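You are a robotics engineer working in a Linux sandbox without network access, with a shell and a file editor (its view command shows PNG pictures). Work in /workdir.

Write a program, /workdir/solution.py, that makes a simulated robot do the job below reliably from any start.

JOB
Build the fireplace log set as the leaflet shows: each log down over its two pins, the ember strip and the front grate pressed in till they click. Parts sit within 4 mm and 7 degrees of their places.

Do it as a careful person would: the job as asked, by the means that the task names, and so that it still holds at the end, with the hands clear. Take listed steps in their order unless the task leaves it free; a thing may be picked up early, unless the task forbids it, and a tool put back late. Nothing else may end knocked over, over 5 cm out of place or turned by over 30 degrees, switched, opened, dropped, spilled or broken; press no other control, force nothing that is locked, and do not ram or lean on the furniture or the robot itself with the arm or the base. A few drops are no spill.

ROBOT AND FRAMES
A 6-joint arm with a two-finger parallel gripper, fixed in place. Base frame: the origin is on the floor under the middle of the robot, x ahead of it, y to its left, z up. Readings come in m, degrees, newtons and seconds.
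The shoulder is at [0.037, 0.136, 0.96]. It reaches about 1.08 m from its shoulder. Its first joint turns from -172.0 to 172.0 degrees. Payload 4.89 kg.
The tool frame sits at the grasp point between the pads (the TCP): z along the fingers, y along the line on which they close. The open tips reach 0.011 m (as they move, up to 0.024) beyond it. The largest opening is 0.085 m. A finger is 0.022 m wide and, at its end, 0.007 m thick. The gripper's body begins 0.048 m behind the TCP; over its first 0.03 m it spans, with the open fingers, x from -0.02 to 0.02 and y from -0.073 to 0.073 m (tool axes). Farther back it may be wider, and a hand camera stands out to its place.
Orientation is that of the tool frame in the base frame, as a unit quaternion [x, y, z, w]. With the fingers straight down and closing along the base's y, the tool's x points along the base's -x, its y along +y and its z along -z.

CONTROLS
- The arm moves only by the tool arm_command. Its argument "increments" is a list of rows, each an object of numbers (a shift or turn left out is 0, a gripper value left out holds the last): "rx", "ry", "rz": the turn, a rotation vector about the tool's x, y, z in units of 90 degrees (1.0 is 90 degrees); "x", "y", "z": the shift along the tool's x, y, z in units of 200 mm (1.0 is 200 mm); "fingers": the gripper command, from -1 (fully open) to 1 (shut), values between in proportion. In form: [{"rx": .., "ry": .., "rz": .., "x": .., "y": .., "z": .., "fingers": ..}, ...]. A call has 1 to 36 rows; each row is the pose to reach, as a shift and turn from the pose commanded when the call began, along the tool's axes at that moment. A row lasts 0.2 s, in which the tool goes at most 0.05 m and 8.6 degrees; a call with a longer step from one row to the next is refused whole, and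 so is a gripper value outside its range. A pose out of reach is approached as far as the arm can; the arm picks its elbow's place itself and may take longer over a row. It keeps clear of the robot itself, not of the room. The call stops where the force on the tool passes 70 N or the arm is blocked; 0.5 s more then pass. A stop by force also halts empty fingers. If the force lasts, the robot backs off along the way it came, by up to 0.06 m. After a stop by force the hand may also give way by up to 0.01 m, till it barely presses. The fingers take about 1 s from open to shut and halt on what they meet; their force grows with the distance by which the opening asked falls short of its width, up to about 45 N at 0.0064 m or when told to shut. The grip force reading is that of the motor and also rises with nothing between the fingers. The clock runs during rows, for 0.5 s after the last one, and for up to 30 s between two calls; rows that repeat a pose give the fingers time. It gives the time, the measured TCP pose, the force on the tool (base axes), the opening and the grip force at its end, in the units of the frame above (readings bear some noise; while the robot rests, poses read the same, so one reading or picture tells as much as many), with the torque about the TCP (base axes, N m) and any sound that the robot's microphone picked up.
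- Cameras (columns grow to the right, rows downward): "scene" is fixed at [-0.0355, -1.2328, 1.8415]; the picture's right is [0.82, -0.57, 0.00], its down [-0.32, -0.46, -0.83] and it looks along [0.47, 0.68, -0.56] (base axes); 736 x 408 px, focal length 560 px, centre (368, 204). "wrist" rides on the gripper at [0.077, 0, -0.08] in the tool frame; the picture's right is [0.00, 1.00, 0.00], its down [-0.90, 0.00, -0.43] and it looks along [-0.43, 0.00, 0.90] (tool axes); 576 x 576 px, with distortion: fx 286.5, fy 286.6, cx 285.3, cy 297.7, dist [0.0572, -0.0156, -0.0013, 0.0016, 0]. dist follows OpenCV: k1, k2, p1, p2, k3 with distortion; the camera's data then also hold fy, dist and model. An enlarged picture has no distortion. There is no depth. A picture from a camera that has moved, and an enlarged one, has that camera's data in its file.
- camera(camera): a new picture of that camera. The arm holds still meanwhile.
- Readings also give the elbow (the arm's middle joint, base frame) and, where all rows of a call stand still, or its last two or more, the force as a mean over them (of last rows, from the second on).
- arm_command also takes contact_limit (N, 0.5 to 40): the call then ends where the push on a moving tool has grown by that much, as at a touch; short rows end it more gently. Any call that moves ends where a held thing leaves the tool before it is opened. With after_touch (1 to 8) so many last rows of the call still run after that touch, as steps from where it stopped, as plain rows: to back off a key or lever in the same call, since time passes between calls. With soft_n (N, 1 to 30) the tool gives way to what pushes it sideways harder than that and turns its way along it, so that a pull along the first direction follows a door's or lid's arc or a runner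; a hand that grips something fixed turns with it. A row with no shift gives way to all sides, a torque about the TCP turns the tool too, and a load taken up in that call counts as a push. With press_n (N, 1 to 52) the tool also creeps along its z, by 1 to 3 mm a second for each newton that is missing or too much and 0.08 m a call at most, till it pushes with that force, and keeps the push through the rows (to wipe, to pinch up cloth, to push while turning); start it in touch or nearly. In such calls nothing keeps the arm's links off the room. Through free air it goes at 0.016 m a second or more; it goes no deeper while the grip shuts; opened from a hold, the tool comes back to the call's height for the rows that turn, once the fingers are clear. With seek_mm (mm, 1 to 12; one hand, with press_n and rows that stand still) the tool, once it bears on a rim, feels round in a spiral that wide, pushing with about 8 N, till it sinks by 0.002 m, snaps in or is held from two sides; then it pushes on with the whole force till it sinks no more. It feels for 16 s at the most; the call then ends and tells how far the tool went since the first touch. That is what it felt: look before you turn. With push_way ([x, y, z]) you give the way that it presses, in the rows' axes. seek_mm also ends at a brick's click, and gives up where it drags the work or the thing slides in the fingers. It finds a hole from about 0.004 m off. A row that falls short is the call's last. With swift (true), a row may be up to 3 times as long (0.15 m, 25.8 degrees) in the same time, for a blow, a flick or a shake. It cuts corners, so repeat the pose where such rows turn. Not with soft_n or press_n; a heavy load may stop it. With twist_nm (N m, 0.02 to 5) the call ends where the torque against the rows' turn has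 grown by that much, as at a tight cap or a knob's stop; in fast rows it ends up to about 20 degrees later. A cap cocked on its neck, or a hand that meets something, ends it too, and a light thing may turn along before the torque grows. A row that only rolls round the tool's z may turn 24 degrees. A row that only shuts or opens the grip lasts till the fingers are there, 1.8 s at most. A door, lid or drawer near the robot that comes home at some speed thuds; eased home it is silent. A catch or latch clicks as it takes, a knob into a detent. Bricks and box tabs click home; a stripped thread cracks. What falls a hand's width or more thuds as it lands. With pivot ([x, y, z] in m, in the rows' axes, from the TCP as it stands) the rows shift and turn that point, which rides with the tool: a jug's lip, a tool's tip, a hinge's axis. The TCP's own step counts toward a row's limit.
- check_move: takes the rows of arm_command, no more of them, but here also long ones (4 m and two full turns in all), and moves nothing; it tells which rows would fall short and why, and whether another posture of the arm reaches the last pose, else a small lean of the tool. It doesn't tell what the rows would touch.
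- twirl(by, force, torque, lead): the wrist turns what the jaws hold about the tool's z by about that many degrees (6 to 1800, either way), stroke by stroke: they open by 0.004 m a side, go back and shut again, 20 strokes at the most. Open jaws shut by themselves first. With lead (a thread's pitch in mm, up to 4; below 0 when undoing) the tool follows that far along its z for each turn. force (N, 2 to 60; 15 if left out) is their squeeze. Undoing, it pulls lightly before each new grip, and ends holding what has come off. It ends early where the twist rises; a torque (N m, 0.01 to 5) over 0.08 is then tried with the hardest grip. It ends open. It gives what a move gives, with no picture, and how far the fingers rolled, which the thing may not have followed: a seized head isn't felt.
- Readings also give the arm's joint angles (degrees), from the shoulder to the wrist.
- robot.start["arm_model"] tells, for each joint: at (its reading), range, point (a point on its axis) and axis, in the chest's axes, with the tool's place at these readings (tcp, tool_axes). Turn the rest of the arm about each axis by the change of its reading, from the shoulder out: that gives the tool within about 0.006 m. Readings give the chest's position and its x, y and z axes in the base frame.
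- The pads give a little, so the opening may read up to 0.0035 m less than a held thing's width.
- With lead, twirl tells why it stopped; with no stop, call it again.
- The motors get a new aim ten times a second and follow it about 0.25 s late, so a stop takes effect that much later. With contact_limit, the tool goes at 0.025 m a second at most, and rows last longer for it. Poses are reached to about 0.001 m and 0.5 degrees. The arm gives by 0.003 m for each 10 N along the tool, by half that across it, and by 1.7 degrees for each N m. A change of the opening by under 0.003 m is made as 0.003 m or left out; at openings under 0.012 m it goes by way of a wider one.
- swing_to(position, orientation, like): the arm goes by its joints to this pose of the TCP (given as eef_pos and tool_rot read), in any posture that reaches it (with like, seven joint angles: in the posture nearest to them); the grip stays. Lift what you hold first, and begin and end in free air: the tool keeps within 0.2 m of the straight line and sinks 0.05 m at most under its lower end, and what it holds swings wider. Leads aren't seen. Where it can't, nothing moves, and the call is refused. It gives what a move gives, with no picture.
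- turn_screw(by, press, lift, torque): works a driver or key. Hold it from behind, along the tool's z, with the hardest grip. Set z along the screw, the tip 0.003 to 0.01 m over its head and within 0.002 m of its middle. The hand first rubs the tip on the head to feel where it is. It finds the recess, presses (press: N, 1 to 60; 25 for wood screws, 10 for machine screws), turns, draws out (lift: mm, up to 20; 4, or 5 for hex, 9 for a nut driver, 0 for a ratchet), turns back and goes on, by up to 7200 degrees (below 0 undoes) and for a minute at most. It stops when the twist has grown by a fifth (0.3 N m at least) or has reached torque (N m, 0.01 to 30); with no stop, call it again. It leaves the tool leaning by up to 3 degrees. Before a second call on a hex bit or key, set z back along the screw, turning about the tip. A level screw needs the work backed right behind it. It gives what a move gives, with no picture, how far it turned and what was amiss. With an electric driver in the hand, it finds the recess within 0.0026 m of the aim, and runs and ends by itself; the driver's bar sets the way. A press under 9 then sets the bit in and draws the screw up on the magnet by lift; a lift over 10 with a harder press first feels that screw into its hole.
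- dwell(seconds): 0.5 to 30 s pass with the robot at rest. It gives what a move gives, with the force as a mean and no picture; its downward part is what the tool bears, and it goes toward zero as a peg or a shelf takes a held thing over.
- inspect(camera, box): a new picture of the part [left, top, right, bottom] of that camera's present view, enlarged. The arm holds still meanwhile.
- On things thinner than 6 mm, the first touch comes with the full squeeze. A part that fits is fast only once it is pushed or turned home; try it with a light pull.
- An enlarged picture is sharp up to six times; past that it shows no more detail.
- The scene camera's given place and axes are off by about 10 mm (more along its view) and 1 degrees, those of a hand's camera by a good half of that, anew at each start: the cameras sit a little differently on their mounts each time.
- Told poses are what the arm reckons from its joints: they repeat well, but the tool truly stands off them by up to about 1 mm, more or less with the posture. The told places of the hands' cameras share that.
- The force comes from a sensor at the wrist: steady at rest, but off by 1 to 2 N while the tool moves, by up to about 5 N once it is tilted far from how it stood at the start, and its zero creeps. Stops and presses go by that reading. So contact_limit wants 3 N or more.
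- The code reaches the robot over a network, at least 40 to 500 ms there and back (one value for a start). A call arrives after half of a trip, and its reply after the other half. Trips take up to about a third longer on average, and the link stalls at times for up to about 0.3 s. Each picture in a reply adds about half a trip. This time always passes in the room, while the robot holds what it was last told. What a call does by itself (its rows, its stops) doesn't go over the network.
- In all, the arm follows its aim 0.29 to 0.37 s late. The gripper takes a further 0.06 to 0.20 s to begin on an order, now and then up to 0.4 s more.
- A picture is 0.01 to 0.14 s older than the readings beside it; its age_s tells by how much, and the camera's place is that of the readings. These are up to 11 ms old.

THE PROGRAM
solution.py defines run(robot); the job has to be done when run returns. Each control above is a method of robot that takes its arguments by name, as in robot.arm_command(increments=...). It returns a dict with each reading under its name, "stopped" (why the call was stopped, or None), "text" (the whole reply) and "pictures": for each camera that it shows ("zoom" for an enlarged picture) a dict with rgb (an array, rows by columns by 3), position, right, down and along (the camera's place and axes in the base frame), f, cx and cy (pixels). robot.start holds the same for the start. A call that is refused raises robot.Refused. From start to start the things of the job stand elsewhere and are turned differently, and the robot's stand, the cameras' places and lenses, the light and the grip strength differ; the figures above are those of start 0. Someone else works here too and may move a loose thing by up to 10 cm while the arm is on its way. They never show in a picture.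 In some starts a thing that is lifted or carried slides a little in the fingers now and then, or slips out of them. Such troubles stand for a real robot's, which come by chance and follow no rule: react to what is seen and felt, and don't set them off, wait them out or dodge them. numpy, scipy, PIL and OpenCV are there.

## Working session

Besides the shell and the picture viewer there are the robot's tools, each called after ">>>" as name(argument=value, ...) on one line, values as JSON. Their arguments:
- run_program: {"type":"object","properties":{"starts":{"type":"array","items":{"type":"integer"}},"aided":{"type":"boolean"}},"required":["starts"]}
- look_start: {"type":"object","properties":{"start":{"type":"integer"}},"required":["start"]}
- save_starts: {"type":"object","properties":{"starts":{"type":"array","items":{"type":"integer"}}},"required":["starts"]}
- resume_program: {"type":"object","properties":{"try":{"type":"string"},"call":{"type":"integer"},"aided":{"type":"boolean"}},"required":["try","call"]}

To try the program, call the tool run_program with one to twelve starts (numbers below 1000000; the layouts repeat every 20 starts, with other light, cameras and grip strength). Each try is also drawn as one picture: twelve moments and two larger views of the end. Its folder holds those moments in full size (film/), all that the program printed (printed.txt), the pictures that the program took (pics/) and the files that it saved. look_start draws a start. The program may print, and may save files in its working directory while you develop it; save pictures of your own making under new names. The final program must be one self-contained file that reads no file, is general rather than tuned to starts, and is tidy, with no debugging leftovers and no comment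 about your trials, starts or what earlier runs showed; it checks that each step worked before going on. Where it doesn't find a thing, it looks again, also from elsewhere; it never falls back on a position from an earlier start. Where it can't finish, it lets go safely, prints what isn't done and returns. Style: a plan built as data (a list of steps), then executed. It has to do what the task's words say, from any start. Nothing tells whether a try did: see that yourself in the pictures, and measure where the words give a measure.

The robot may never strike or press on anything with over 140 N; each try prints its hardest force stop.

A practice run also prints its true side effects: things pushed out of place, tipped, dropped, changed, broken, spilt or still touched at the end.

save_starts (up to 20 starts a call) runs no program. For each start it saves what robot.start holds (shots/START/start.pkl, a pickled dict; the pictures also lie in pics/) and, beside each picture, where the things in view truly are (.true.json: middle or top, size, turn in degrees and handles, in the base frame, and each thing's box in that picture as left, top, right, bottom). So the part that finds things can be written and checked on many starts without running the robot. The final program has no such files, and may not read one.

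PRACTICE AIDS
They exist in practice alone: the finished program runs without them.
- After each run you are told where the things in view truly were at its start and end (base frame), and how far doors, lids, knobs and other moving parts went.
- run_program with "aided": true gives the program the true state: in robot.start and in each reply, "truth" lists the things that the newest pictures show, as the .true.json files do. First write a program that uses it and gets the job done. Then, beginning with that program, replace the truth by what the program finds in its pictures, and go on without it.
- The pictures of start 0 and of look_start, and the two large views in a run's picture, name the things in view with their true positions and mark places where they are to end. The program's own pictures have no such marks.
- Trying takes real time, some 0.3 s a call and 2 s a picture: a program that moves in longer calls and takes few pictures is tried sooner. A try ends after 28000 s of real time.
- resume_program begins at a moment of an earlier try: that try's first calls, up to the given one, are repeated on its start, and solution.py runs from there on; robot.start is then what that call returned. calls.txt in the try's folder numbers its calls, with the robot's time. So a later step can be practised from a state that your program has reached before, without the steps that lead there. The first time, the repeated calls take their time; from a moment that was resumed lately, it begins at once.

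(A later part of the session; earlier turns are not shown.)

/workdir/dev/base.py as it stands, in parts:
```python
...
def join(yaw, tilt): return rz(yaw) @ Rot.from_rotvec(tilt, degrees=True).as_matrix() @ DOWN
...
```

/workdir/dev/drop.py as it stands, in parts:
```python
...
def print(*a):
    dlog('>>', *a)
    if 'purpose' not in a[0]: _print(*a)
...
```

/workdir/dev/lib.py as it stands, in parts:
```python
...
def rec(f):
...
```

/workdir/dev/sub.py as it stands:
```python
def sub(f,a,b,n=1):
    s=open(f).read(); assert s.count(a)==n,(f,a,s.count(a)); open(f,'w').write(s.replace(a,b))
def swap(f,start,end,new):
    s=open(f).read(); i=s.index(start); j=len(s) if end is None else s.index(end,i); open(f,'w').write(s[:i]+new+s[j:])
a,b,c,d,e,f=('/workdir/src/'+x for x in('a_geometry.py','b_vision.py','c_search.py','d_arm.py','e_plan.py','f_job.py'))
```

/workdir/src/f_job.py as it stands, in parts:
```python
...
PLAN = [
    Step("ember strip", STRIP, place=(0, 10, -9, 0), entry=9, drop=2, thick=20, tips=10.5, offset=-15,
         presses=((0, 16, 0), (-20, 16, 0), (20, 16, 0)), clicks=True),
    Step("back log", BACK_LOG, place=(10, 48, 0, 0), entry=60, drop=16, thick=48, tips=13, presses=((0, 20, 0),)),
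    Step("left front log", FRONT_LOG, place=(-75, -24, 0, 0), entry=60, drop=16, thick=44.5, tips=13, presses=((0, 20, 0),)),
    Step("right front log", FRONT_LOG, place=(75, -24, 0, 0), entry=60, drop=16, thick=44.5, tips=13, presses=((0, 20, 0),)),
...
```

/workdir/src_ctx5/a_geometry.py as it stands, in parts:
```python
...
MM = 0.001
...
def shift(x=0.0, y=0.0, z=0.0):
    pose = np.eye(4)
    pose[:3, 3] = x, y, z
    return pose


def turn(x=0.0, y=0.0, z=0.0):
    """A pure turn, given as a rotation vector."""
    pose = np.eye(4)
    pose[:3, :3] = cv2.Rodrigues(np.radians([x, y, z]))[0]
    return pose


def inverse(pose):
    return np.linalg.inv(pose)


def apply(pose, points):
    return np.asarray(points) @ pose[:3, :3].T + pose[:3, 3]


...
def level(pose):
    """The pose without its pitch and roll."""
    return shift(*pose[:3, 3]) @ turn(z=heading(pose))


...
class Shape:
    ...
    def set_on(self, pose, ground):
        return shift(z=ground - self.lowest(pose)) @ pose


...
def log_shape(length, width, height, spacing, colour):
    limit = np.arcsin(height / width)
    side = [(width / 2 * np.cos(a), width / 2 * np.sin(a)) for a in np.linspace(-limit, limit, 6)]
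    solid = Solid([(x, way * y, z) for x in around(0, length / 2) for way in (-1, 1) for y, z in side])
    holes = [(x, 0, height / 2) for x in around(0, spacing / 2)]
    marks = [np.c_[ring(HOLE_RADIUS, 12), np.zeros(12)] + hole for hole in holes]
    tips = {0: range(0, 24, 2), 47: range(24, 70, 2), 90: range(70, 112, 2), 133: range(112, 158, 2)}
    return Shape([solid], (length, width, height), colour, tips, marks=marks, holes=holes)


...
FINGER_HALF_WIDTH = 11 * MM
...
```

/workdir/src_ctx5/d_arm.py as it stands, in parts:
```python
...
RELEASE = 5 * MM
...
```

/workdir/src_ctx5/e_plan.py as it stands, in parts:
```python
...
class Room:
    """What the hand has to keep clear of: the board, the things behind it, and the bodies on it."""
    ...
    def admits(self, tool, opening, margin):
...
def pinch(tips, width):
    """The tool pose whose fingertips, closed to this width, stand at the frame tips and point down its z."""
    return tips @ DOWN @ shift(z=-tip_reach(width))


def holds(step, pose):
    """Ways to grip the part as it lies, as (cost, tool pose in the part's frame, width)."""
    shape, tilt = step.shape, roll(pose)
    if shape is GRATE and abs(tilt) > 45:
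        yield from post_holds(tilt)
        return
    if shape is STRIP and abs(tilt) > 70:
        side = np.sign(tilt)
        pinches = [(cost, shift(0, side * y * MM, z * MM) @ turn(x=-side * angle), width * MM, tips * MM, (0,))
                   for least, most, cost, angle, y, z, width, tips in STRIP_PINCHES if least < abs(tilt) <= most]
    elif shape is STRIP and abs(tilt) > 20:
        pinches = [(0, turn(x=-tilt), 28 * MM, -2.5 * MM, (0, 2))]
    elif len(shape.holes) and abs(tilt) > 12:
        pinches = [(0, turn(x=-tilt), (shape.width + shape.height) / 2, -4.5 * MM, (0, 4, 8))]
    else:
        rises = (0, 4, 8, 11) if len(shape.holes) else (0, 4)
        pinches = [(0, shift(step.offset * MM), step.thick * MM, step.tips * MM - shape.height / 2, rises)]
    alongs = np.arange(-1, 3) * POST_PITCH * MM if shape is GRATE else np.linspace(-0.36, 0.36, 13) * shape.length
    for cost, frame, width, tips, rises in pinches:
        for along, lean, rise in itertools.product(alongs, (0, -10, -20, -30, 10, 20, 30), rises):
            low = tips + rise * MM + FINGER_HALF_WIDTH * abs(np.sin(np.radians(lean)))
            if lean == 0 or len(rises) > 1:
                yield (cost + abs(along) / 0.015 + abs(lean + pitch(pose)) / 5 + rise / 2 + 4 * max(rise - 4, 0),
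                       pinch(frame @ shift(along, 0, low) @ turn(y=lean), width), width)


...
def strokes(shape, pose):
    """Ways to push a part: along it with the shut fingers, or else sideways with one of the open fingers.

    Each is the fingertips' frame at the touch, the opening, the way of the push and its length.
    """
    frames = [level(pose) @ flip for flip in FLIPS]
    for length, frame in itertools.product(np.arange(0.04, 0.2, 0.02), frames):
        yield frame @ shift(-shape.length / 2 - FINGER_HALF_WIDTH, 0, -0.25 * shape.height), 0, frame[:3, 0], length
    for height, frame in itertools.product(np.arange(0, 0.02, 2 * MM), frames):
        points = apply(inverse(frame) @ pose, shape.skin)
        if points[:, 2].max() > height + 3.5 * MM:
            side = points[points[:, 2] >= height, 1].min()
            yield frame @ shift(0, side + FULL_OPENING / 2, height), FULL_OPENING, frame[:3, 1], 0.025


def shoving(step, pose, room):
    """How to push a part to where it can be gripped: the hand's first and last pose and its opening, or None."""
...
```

```bash
cd /workdir && tail -60 runs/031_start109/dev.txt | cut -c1-200 | head -40; echo; grep -n "charred" runs/031_start110/dev.txt | grep -v survey | cut -c1-200 | head -24; echo;  grep -n "charred" runs/031_start120/dev.txt | grep -v survey | cut -c1-200 | head -70
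```

```text
109   left -1.5 F [-1.2 -4.7 16.7] T [-6.  -1.1  5. ] 
   call 110 218.8 ['heard: snap']
110   left -0.8 F [-1.2 -6.4 19.5] T [-13.1   2.8   6. ] 
116 231s bed log bed 0.67 [-0.1 -0.  -0. ] h0.1 p-0.0 r-0.0 
116 survey charred 284,-36 r1 ; front l -266,-76 r-1 ; front l -255,79 r-1 ; back lo -374,4 r2 ; front g 354,-7 r-0 ; birch l 215,25 r-1
122 245s examine back log 1.60 [-373.4    4.8    0.1] h92.8 p-0.0 r-0.4  | err [ 0.  -0.5 -0.4] -0.2 tilt 0
125 250s last back log 1.83 [-373.5    4.6    0.1] h92.8 p-0.0 r-0.4  | err [-0.2 -0.3 -0.4] -0.2 tilt 0
130 260s grasp back log 0.00 [-373.4    4.8    0.1] h92.8 p-0.0 r-0.4  | err [ 0.  -0.5 -0.4] -0.2 tilt 0
132 263s held back log 0.67 [-373.1    5.3   29.7] h92.9 p0.1 r-0.4 slid [-0. -0. -0.] [-0.   0.1  0.1] w48.5 | err [ 0.6  0.2 -0.8] -0.1 tilt 0
>> back log: dropped on purpose
139 278s bed log bed 0.61 [ 0.2  0.1 -0. ] h0.2 p-0.0 r-0.0 
139 survey back lo -70,24 r16 ; charred 285,-36 r-3 ; front l -266,-76 r-1 ; front l -255,79 r-1 ; front g 355,-7 r-0 ; birch l 215,25 r-0
145 292s examine back log 1.66 [-72.   20.1  36.3] h-2.4 p-1.3 r-24.9  | err [ 0.  -0.1 -1.3] -0.4 tilt 24
148 305s last back log 1.86 [-71.8  20.2  36.3] h-2.4 p-1.3 r-24.9  | err [ 0.1 -0.3 -1.3] -0.4 tilt 24
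>> back log: the fingers didn't close on it
160 329s bed log bed 0.59 [-0.1  0.1 -0. ] h0.1 p-0.0 r-0.0 
160 survey back lo -70,22 r23 ; charred 285,-36 r-3 ; front l -266,-76 r-1 ; front l -255,79 r-1 ; front g 354,-7 r-0 ; birch l 215,25 r-0
166 342s examine back log 1.67 [-71.8  20.2  36.2] h-2.5 p-1.3 r-24.8  | err [-0.9 -0.3 -1.4] 0.4 tilt 24
169 355s last back log 1.88 [-71.7  20.2  36.2] h-2.5 p-1.3 r-24.8  | err [-0.8 -0.4 -1.4] 0.5 tilt 24
>> back log: the fingers didn't close on it
181 378s bed log bed 0.60 [-0.   0.1 -0. ] h0.1 p-0.0 r-0.0 
181 survey back lo -71,16 r12 ; charred 285,-36 r-2 ; front l -266,-76 r-1 ; front l -255,79 r-1 ; front g 355,-7 r-0 ; birch l 215,25 r-0
187 391s examine back log 1.67 [-71.9  20.   36.1] h-2.6 p-1.3 r-24.9  | err [-1.  -0.2 -1.4] 0.4 tilt 24
190 404s last back log 1.83 [-71.7  20.1  36.1] h-2.5 p-1.3 r-24.9  | err [-0.9 -0.4 -1.4] 0.5 tilt 24
>> back log: the fingers didn't close on it
202 426s bed log bed 0.60 [-0.3  0.3 -0. ] h0.2 p-0.0 r-0.0 
202 survey back lo -71,19 r18 ; charred 285,-36 r-3 ; front l -266,-76 r-0 ; front l -255,79 r-1 ; front g 354,-7 r-0 ; birch l 215,25 r-4
208 439s examine back log 1.66 [-71.9  20.1  36. ] h-2.5 p-1.3 r-24.4  | err [ 0.  -0.2 -1.6] -0.5 tilt 23
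211 452s last back log 1.87 [-71.6  20.3  36. ] h-2.4 p-1.3 r-24.4  | err [ 0.3 -0.5 -1.6] -0.4 tilt 23
>> back log: the fingers didn't close on it
223 475s bed log bed 0.60 [ 0.1  0.  -0. ] h0.2 p-0.0 r-0.0 
223 survey back lo -71,17 r15 ; charred 285,-36 r-3 ; front l -266,-76 r-1 ; front l -255,78 r-0 ; front g 355,-7 r-0 ; birch l 215,25 r-0
229 488s examine back log 1.64 [-71.7  20.1  36.3] h-2.3 p-1.2 r-25.2  | err [ 0.  -0.4 -1.3] -0.4 tilt 24
232 501s last back log 1.85 [-71.7  20.   36.3] h-2.3 p-1.2 r-25.2  | err [-0.  -0.4 -1.3] -0.3 tilt 24
>> back log: the fingers didn't close on it
244 524s bed log bed 0.60 [ 0.   0.1 -0. ] h0.1 p-0.0 r-0.0 
244 survey back lo -76,23 r22 ; charred 285,-36 r-2 ; front l -266,-76 r-1 ; front l -255,79 r-1 ; front g 355,-7 r-0 ; birch l 215,25 r-0
250 537s examine back log 1.62 [-71.9  20.2  36.1] h-2.5 p-1.3 r-24.0  | err [ 0.2 -0.2 -1.4] -0.5 tilt 24
253 550s last back log 1.85 [-72.   20.3  36.1] h-2.4 p-1.3 r-24.0  | err [ 0.3 -0.1 -1.4] -0.4 tilt 24
>> back log: the fingers didn't close on it

138:464 1004s examine charred log 1.89 [284.3 -29.5  -6.3] h90.1 p0.0 r0.3  | err [ 0.  -0.   0.5] -0.4 tilt 0
139:467 1010s last charred log 1.95 [284.2 -29.3  -6.3] h90.1 p0.0 r0.3  | err [0.2 0.1 0.5] -0.5 tilt 0
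140:472 1020s grasp charred log 0.00 [284.3 -29.5  -6.3] h90.1 p0.0 r0.3  | err [ 0.  -0.   0.5] -0.4 tilt 0
141:474 1023s held charred log 0.96 [284.1 -29.5  23.2] h90.1 p0.0 r0.3 slid [-0.  0. -0.] [ 0.1  0.  -0. ] w30.8 | err [1.  0.2 1. ] -0.4 tilt 0
143:>> charred log: dropped on purpose
146:487 1048s examine charred log 1.85 [330.5 -31.6  -6.8] h90.1 p0.0 r0.3  | err [ 0.3 -0.2 -0. ] -0.4 tilt 0
147:>> charred log: there is no way to grip it
150:499 1075s examine charred log 1.86 [330.6 -31.4  -6.5] h90.1 p0.0 r0.2  | err [ 0.6 -0.3  0.3] -0.4 tilt 0
151:>> charred log: there is no way to grip it
154:511 1104s examine charred log 1.87 [330.3 -31.4  -6.6] h90.1 p-0.1 r0.8  | err [ 0.6 -0.1  0.2] -0.4 tilt 0
155:>> charred log: there is no way to grip it
158:523 1133s examine charred log 1.83 [330.5 -31.4  -6.7] h90.1 p-0.0 r0.2  | err [ 0.5 -0.2  0.1] -0.4 tilt 0
159:>> charred log: there is no way to grip it
162:535 1161s examine charred log 1.82 [330.2 -31.4  -6.7] h90.0 p0.1 r1.1  | err [0.5 0.1 0. ] -0.5 tilt 0
163:>> charred log: there is no way to grip it
166:547 1190s examine charred log 1.85 [330.4 -31.5  -6.3] h90.1 p0.0 r0.5  | err [ 0.4 -0.2  0.5] -0.4 tilt 0
167:>> charred log: there is no way to grip it
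170:559 1218s examine charred log 1.81 [330.3 -31.5  -6.4] h90.1 p0.1 r0.5  | err [ 0.4 -0.1  0.4] -0.4 tilt 0
171:>> charred log: there is no way to grip it
174:571 1247s examine charred log 1.82 [330.2 -31.6  -6.1] h90.1 p0.1 r0.9  | err [0.4 0.1 0.6] -0.4 tilt 0
175:>> charred log: there is no way to grip it
178:583 1275s examine charred log 1.84 [330.4 -31.4  -6.4] h90.1 p-0.1 r0.2  | err [ 0.5 -0.1  0.4] -0.5 tilt 0
179:>> charred log: there is no way to grip it
182:595 1304s examine charred log 1.86 [330.3 -31.5  -6.4] h90.1 p-0.0 r0.4  | err [ 0.4 -0.1  0.3] -0.4 tilt 0

180:582 1167s examine charred log 1.88 [264.8 -35.   -6.4] h92.7 p0.0 r0.3  | err [-0.4  0.3 -0.7] 0.1 tilt 0
181:585 1172s last charred log 1.96 [264.8 -34.9  -6.4] h92.7 p0.0 r0.3  | err [-0.4  0.3 -0.7] 0.1 tilt 0
182:590 1182s grasp charred log 0.00 [264.8 -35.   -6.4] h92.7 p0.0 r0.3  | err [-0.4 -0.7 -0.7] 0.1 tilt 0
183:592 1185s held charred log 0.97 [264.9 -34.8  23.4] h92.7 p0.1 r0.3 slid [-0.  0. -0.] [0.  0.1 0. ] w30.8 | err [-0.2 -0.8  0.1] 0.1 tilt 0
184:>> charred log: dropped on purpose
187:605 1206s examine charred log 1.25 [104.1 -17.3  36.3] h69.4 p-28.8 r90.2  | err [-18.4   6.6 -18. ] 0.7 tilt 0
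188:607 1215s last charred log 1.23 [105.  -17.7  36.3] h69.3 p-28.8 r90.3  | err [-18.8   5.7 -18. ] 0.7 tilt 0
189:612 1224s grasp charred log 0.00 [104.1 -17.3  36.3] h69.4 p-28.8 r90.2  | err [-18.4   5.6 -18. ] -0.3 tilt 0
190:614 1226s held charred log 0.72 [103.9 -16.7  66.2] h69.3 p-28.8 r90.4 slid [ 0. -0.  0.] [0. 0. 0.] w30.8 | err [-17.9   5.8 -17.1] -0.3 tilt 0
191:614 1226s lay charred log 0.00 [ 142.  -120.    -4.7] h-0.1 p0.0 r62.0 
195:632 1261s examine charred log 1.90 [ 142.8 -180.4  -16.2] h173.2 p-0.0 r-179.1  | err [-0.8  0.2 -1.5] -0.4 tilt 180
196:635 1273s last charred log 1.96 [ 143.  -179.6  -16.2] h-6.6 p0.0 r179.1  | err [ 0.   0.  -1.5] -0.2 tilt 180
197:640 1283s grasp charred log 0.00 [ 142.8 -180.4  -16.2] h-6.8 p0.0 r179.1  | err [ 0.2  0.2 -1.5] 0.6 tilt 180
198:642 1286s held charred log 0.92 [ 142.4 -181.    13.1] h-6.9 p0.1 r179.2 slid [-0. -0.  0.] [ 0.1 -0.  -0.1] w30.8 | err [-0.4 -0.5 -1.2] 0.5 tilt 180
199:642 1286s lay charred log 0.00 [ 162.  -130.    -4.5] h-0.1 p0.0 r152.0 
203:660 1319s examine charred log 1.92 [ 161.9 -136.9   -6.8] h-0.5 p0.0 r179.8  | err [-0.5 -0.2 -1.1] -0.1 tilt 180
204:663 1327s last charred log 1.95 [ 162.2 -136.1   -6.8] h-0.3 p0.0 r179.8  | err [ 0.2 -0.4 -1.1] 0.1 tilt 180
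205:668 1336s grasp charred log 0.00 [ 161.9 -136.9   -6.8] h-0.5 p0.0 r179.8  | err [-0.5  0.8 -1.1] -0.1 tilt 180
206:670 1339s held charred log 0.95 [ 161.8 -137.1   22.3] h-0.5 p0.1 r179.9 slid [-0. -0. -0.] [ 0.  -0.1  0. ] w30.8 | err [-0.8  1.  -1. ] -0.1 tilt 180
207:670 1339s lay charred log 0.00 [ 162.  -130.    -4.5] h-0.1 p0.0 r152.0 
211:688 1372s examine charred log 1.92 [ 161.9 -136.6   -7.1] h-0.1 p0.0 r-179.9  | err [-0.2 -0.1 -1.4] 0.3 tilt 180
212:691 1380s last charred log 1.95 [ 162.2 -135.9   -7.1] h0.0 p0.0 r-179.9  | err [ 0.5 -0.4 -1.4] 0.4 tilt 180
213:696 1390s grasp charred log 0.00 [ 161.9 -136.6   -7.1] h-0.1 p0.0 r-179.9  | err [-0.2 -0.1 -1.4] -0.7 tilt 180
214:698 1393s held charred log 0.95 [ 162.2 -136.1   22.9] h-0.1 p-0.1 r-179.9 slid [ 0. -0. -0.] [ 0.   0.1 -0. ] w31.2 | err [ 0.2 -0.3 -1.4] -0.7 tilt 180
215:698 1393s lay charred log 0.00 [ 162.  -120.    -4.6] h-0.1 p0.0 r-154.0 
219:716 1426s examine charred log 1.81 [ 161.9 -113.8   -6.9] h-0.0 p0.0 r-177.7  | err [ 0.6 -0.1 -1.2] 0.3 tilt 180
220:719 1435s last charred log 1.95 [ 161.9 -113.8   -6.9] h0.1 p0.0 r-177.7  | err [ 0.6 -0.2 -1.2] 0.5 tilt 180
221:724 1444s grasp charred log 0.00 [ 161.9 -113.8   -6.9] h-0.0 p0.0 r-177.7  | err [-0.4 -0.1 -1.2] 0.3 tilt 180
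222:726 1447s held charred log 0.92 [ 162.  -113.9   22.6] h-0.1 p0.1 r-177.7 slid [-0. -0. -0.] [ 0.1 -0.1  0.1] w30.8 | err [-0.5 -0.3 -0.7] 0.3 tilt 180
223:726 1447s lay charred log 0.00 [ 162.  -120.    -4.5] h-0.1 p0.0 r-150.0 
227:744 1480s examine charred log 1.80 [ 161.9 -113.7   -6.9] h-0.0 p0.0 r-177.9  | err [-0.4 -0.2 -1.2] 0.3 tilt 180
228:747 1489s last charred log 1.95 [ 162.  -113.2   -6.9] h0.1 p0.0 r-177.9  | err [ 0.2 -0.3 -1.2] 0.5 tilt 180
229:752 1499s grasp charred log 0.00 [ 161.9 -113.7   -6.9] h-0.0 p0.0 r-177.9  | err [-0.4 -0.2 -1.2] 0.3 tilt 180
230:754 1502s held charred log 0.92 [ 162.1 -113.9   23. ] h-0.1 p0.1 r-177.8 slid [ 0. -0.  0.] [-0.  0.  0.] w30.8 | err [-0.6 -0.3 -0.3] 0.3 tilt 180
231:754 1502s lay charred log 0.00 [ 162.  -120.    -4.5] h-0.1 p0.0 r-150.0 
235:772 1535s examine charred log 1.81 [ 161.3 -115.5   -7. ] h-0.4 p0.0 r-177.8  | err [-0.2 -0.6 -1.3] -0.1 tilt 180
236:775 1543s last charred log 1.96 [ 161.4 -115.1   -7. ] h-0.3 p0.0 r-177.8  | err [ 0.2 -0.7 -1.3] 0.1 tilt 180
237:780 1553s grasp charred log 0.00 [ 161.3 -115.5   -7. ] h-0.4 p0.0 r-177.8  | err [-0.2 -0.6 -1.3] -0.1 tilt 180
238:782 1556s held charred log 0.97 [ 160.9 -115.3   23.3] h-0.5 p-0.1 r-177.7 slid [ 0. -0.  0.] [0.  0.1 0. ] w31.2 | err [ 0.1 -0.3 -1. ] -0.1 tilt 180
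239:782 1556s lay charred log 0.00 [ 162.  -120.    -4.5] h-0.1 p0.0 r-152.0 
243:800 1589s examine charred log 1.80 [ 162.1 -113.6   -6.9] h-0.3 p0.0 r-177.9  | err [-0.2 -0.3 -1.2] 0.1 tilt 180
244:803 1598s last charred log 1.95 [ 162.3 -113.3   -6.9] h-0.1 p0.0 r-177.9  | err [ 0.  -0.5 -1.2] 0.3 tilt 180
245:808 1608s grasp charred log 0.00 [ 162.1 -113.6   -6.9] h-0.3 p0.0 r-177.9  | err [-0.2 -0.3 -1.2] 0.1 tilt 180
246:810 1610s held charred log 0.91 [ 162.2 -114.    23.1] h-0.3 p0.1 r-177.9 slid [-0. -0. -0.] [ 0.1 -0.1  0. ] w30.8 | err [ 0.4 -0.5 -0.2] 0.1 tilt 180
247:810 1610s lay charred log 0.00 [ 162.  -120.    -4.5] h-0.1 p0.0 r-152.0 
251:828 1644s examine charred log 1.80 [ 162.1 -114.6   -6.9] h-0.4 p0.0 r-177.6  | err [-0.2 -0.4 -1.2] 0.0 tilt 180
252:831 1652s last charred log 1.95 [ 162.1 -114.4   -6.9] h-0.2 p0.0 r-177.6  | err [-0.1 -0.4 -1.2] 0.2 tilt 180
253:836 1662s grasp charred log 0.00 [ 162.1 -114.6   -6.9] h-0.4 p0.0 r-177.6  | err [-0.2 -0.4 -1.2] 0.0 tilt 180
254:838 1664s held charred log 0.97 [ 162.  -114.6   22.8] h-0.3 p0.2 r-177.6 slid [-0. -0.  0.] [ 0.  -0.  -0.1] w31.2 | err [-0.2 -0.3 -0.5] 0.1 tilt 180
255:838 1664s lay charred log 0.00 [ 162.  -120.    -4.5] h-0.1 p0.0 r-150.0 
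259:856 1698s examine charred log 1.79 [ 161.7 -113.1   -6.8] h-0.1 p0.0 r-178.0  | err [ 0.3  0.1 -1.1] 0.3 tilt 180
260:859 1707s last charred log 1.95 [ 161.6 -112.9   -6.8] h0.1 p0.0 r-178.0  | err [ 0.4  0.2 -1.1] 0.5 tilt 180
261:864 1716s grasp charred log 0.00 [ 161.7 -113.1   -6.8] h-0.1 p0.0 r-178.0  | err [-0.7  0.1 -1.1] 0.3 tilt 180
262:866 1719s held charred log 0.91 [ 161.4 -113.4   22.7] h-0.1 p0.0 r-178.0 slid [-0.  0. -0.] [-0. -0.  0.] w30.8 | err [-0.   0.4 -0.6] 0.3 tilt 180
263:866 1719s lay charred log 0.00 [ 162.  -120.    -4.5] h-0.1 p0.0 r-150.0 
265:>> charred log: it slipped out of the fingers
```

```bash
cd /workdir && sed -n '149,156p' runs/031_start109/calls.txt | cut -c1-260; cd dev; cat > t30.py <<'E'
from lib import *
board=shift(.75,0,.75)@turn(z=-90); bare=Room(board,[])
for st in PLAN[1:6]:
    sh=st.shape; w=(sh.width+sh.height)/2
    out=[]
    for r0 in (180,133,90,47):
      row=[]
      for tips in (-4.5,-2.5,-.5,3.5):
        hold=pinch(turn(x=-r0)@shift(0,0,tips*MM),w)
        ok=[a for a in range(0,60) if bare.admits(board@shift(y=-.1)@sh.set_on(turn(x=r0-a),0)@hold,w+RELEASE,.5*MM)]
        row.append(max(ok))
      out.append((r0,row,round(np.ptp(apply(turn(x=r0),sh.corners)[:,1])/MM,1)))
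    print(st.name,out)
d=rec(sorted(glob.glob('../runs/031_start110/487*'))[-1]); board=level(d['bed'])@shift(z=-.02)
room=Room(board,d['built']+d['loose']); print([ (inverse(d['bed'])@p)[:3,3]*1000 for s,p in d['loose']]); print(shoving(PLAN[5],d['pose'],room))
E
python3 t30.py
```

```text
149 307.1 s arm_command
150 310.1 s arm_command
151 312.5 s arm_command
152 314.8 s arm_command
153 316.3 s arm_command
154 318.7 s arm_command
155 320.1 s arm_command
156 321.6 s arm_command
back log [(180, [40, 44, 48, 55], np.float64(47.1)), (133, [40, 44, 48, 55], np.float64(47.3)), (90, [40, 44, 48, 55], np.float64(40.0)), (47, [36, 39, 41, 46], np.float64(47.3))]
left front log [(180, [37, 41, 46, 53], np.float64(43.9)), (133, [38, 41, 45, 53], np.float64(44.4)), (90, [38, 42, 45, 52], np.float64(40.0)), (47, [36, 39, 42, 47], np.float64(44.4))]
right front log [(180, [37, 41, 46, 53], np.float64(43.9)), (133, [38, 41, 45, 53], np.float64(44.4)), (90, [38, 42, 45, 52], np.float64(40.0)), (47, [36, 39, 42, 47], np.float64(44.4))]
birch log [(180, [30, 35, 40, 49], np.float64(32.3)), (133, [30, 35, 40, 49], np.float64(32.4)), (90, [30, 35, 40, 48], np.float64(28.0)), (47, [29, 33, 37, 43], np.float64(32.4))]
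charred log [(180, [28, 33, 38, 47], np.float64(30.3)), (133, [28, 33, 38, 47], np.float64(30.5)), (90, [28, 33, 38, 46], np.float64(27.0)), (47, [27, 32, 36, 43], np.float64(30.5))]
[array([354.93,   0.67, -12.25])]
None
```

```bash
cd /workdir/dev && python3 - <<'E'
from sub import *
sub(e,'''        pinches = [(0, turn(x=-tilt), (shape.width + shape.height) / 2, -4.5 * MM, (0, 4, 8))]''',
'''        across = np.ptp(apply(turn(x=tilt), shape.corners)[:, 1])
        pinches = [(0, turn(x=-tilt), across, (-1.5 if abs(tilt) > 157 else -4.5) * MM, (0, 4, 8))]''')
sub(a,'133: range(112, 158, 2)','133: range(112, 148, 2)')
sub(e,'''    for length, frame in itertools.product(np.arange(0.04, 0.2, 0.02), frames):
        yield frame @ shift(-shape.length / 2 - FINGER_HALF_WIDTH, 0, -0.25 * shape.height), 0, frame[:3, 0], length
''','''    behind = shift(-shape.length / 2 - FINGER_HALF_WIDTH, 0, -0.25 * shape.height)
    for yaw, length, frame in itertools.product((0, 90), np.arange(0.04, 0.2, 0.01), frames):
        yield frame @ behind @ turn(z=yaw), 0, frame[:3, 0], length
''')
E
cat >> t30.py <<'E'
t=time.time(); w=shoving(PLAN[5],d['pose'],room); print(time.time()-t)
if w: print([(inverse(d['bed'])@x)[:3,3]*1000 for x in w[:2]],w[2])
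E
python3 t30.py | tail -4
```

```text
       [-0.  ,  0.  , -1.  ,  0.78],
       [ 0.  ,  0.  ,  0.  ,  1.  ]]), 0)
0.7287240028381348
[array([330.38,  46.4 ,  10.23]), array([330.49, -30.6 ,  10.25])] 0
```

```bash
cd /workdir && awk 'length>120 {print FILENAME":"FNR": "length": "$0}' src/*.py; python3 -m pyflakes --version; python3 - <<'E'
import ast,re,glob
s=''.join(open(f).read()+'\n' for f in sorted(glob.glob('/workdir/src/[a-f]_*.py')))
t=ast.parse(s)
names=set()
for n in ast.walk(t):
    if isinstance(n,(ast.FunctionDef,ast.ClassDef)): names.add(n.name)
    if isinstance(n,ast.Name) and isinstance(n.ctx,ast.Store): names.add(n.id)
    if isinstance(n,ast.Attribute) and isinstance(n.ctx,ast.Store): names.add(n.attr)
    if isinstance(n,ast.alias): names.add((n.asname or n.name))
    if isinstance(n,ast.arg): names.add(n.arg)
print([n for n in names if len(re.findall(r'\b'+re.escape(n)+r'\b',s))<2])
E
```

```text
src/a_geometry.py:199: 123:     lumps = Solid([(x, way * y, z) for x in around(0, 108) for way in (-1, 1) for y, z in ((7, 10), (6.2, 13), (2.5, 16))])
src/b_vision.py:170: 123:     trust = np.where(marked[:, None], np.where(change.mean(axis=2) > 0, 1.0, 0.3), 0.25 + 0.75 * inner * (1 - 0.7 * outer))
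src/b_vision.py:176: 125:     offset = across[chosen + 3] + step * np.clip(0.5 * (after - before) / np.maximum(2 * peak - before - after, 1e-6), -1, 1)
src/c_search.py:139: 125:         like = np.max([likeness_map(shape, [picture], plane, []) for shape in {BED, *(step.shape for step in done)}], axis=0)
src/d_arm.py:91: 127:             rows = [dict(zip(("x", "y", "z", "rx", "ry", "rz"), map(float, (*step[:3, 3] / 0.2, *rotation_vector(step) / 90))))
src/e_plan.py:58: 121:         points = apply(inverse(tool), self.points[self.points[:, 2] > self.board[2, 3] + corners[:, 2].min() - 0.5 * MM])
src/e_plan.py:84: 121:         tool = shift(*eye) @ turn(z=yaw) @ turn(x=0.6 * sideways) @ turn(y=13.5 - outward) @ DOWN @ inverse(CAMERA_PLACE)
src/e_plan.py:200: 134:                         and room.has_place(shape, spot @ mishap, 0.016) and room.passes(spot @ stance @ hold, width + RELEASE, 4 * MM)
src/e_plan.py:201: 127:                         and any(reachable(spot @ rest @ again, 0.03) and room.passes(spot @ rest @ again, size + 0.014, 4 * MM)
src/e_plan.py:213: 121:                       for flip in FLIPS for cost, hold, width in holds(step, pose @ flip)), key=lambda option: option[0])
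src/e_plan.py:255: 132:         hands = [pinch(shift(*way * share) @ tips @ flip, opening) for share in np.linspace(-(3 if opening else 7) * MM, length, 5)]
src/f_job.py:7: 125:     Step("left front log", FRONT_LOG, place=(-75, -24, 0, 0), entry=60, drop=16, thick=44.5, tips=13, presses=((0, 20, 0),)),
src/f_job.py:8: 125:     Step("right front log", FRONT_LOG, place=(75, -24, 0, 0), entry=60, drop=16, thick=44.5, tips=13, presses=((0, 20, 0),)),
src/f_job.py:9: 124:     Step("birch log", BIRCH_LOG, place=(-82.5, 12, 40, 52.63), entry=20, drop=8, thick=32.5, tips=5, presses=((0, 14, 0),)),
src/f_job.py:10: 127:     Step("charred log", CHARRED_LOG, place=(57.5, 12, 40, 64.08), entry=20, drop=8, thick=31, tips=5, presses=((0, 13.5, 0),)),
src/f_job.py:25: 132: CORNER_PATH = [(-4, 4, 14, 10, 3), (-4, 4, 6.5, 10, 3), (-4, -3, 6, 10, 3), (-4, -3, 4, 10, 3), (-4, -1, 4, 0, 3), (-4, 0, 4, 0, 3)]
src/f_job.py:115: 123:                                (30, 30, 30, 0.2, 0.2, 5), (24, 18, 14, 10, 7, 4, 2.5, 1.5, 1.2)[0 if first else 4:], first)
src/f_job.py:127: 122:         pose, support = fit(BED, self.bed, pictures, self.parts + others, (10, 10, 0.05, 0.01, 0.01, 2), (6, 4, 2.5, 1.5))
src/f_job.py:137: 123:         pictures = [self.view(apply(self.board, (x, y, 0.42)), apply(self.board @ shift(x), area), 0) for x, y in stations]
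src/f_job.py:143: 123:             pose = find_stray(shape, [now.changes(then, shape, place) for now, then in zip(pictures, earlier)], self.board)
src/f_job.py:162: 130:             free_score, free_pose = lying_pose(shape, coinciding(shape, guess, pictures, others, self.board)[1], pictures, others)
src/f_job.py:259: 124:         self.require(arm.move(shift(z=0.03) @ arm.aim, pace=5 * MM, contact_limit=25), opening, "it is caught on something")
['run']
python3.13: No module named pyflakes
```

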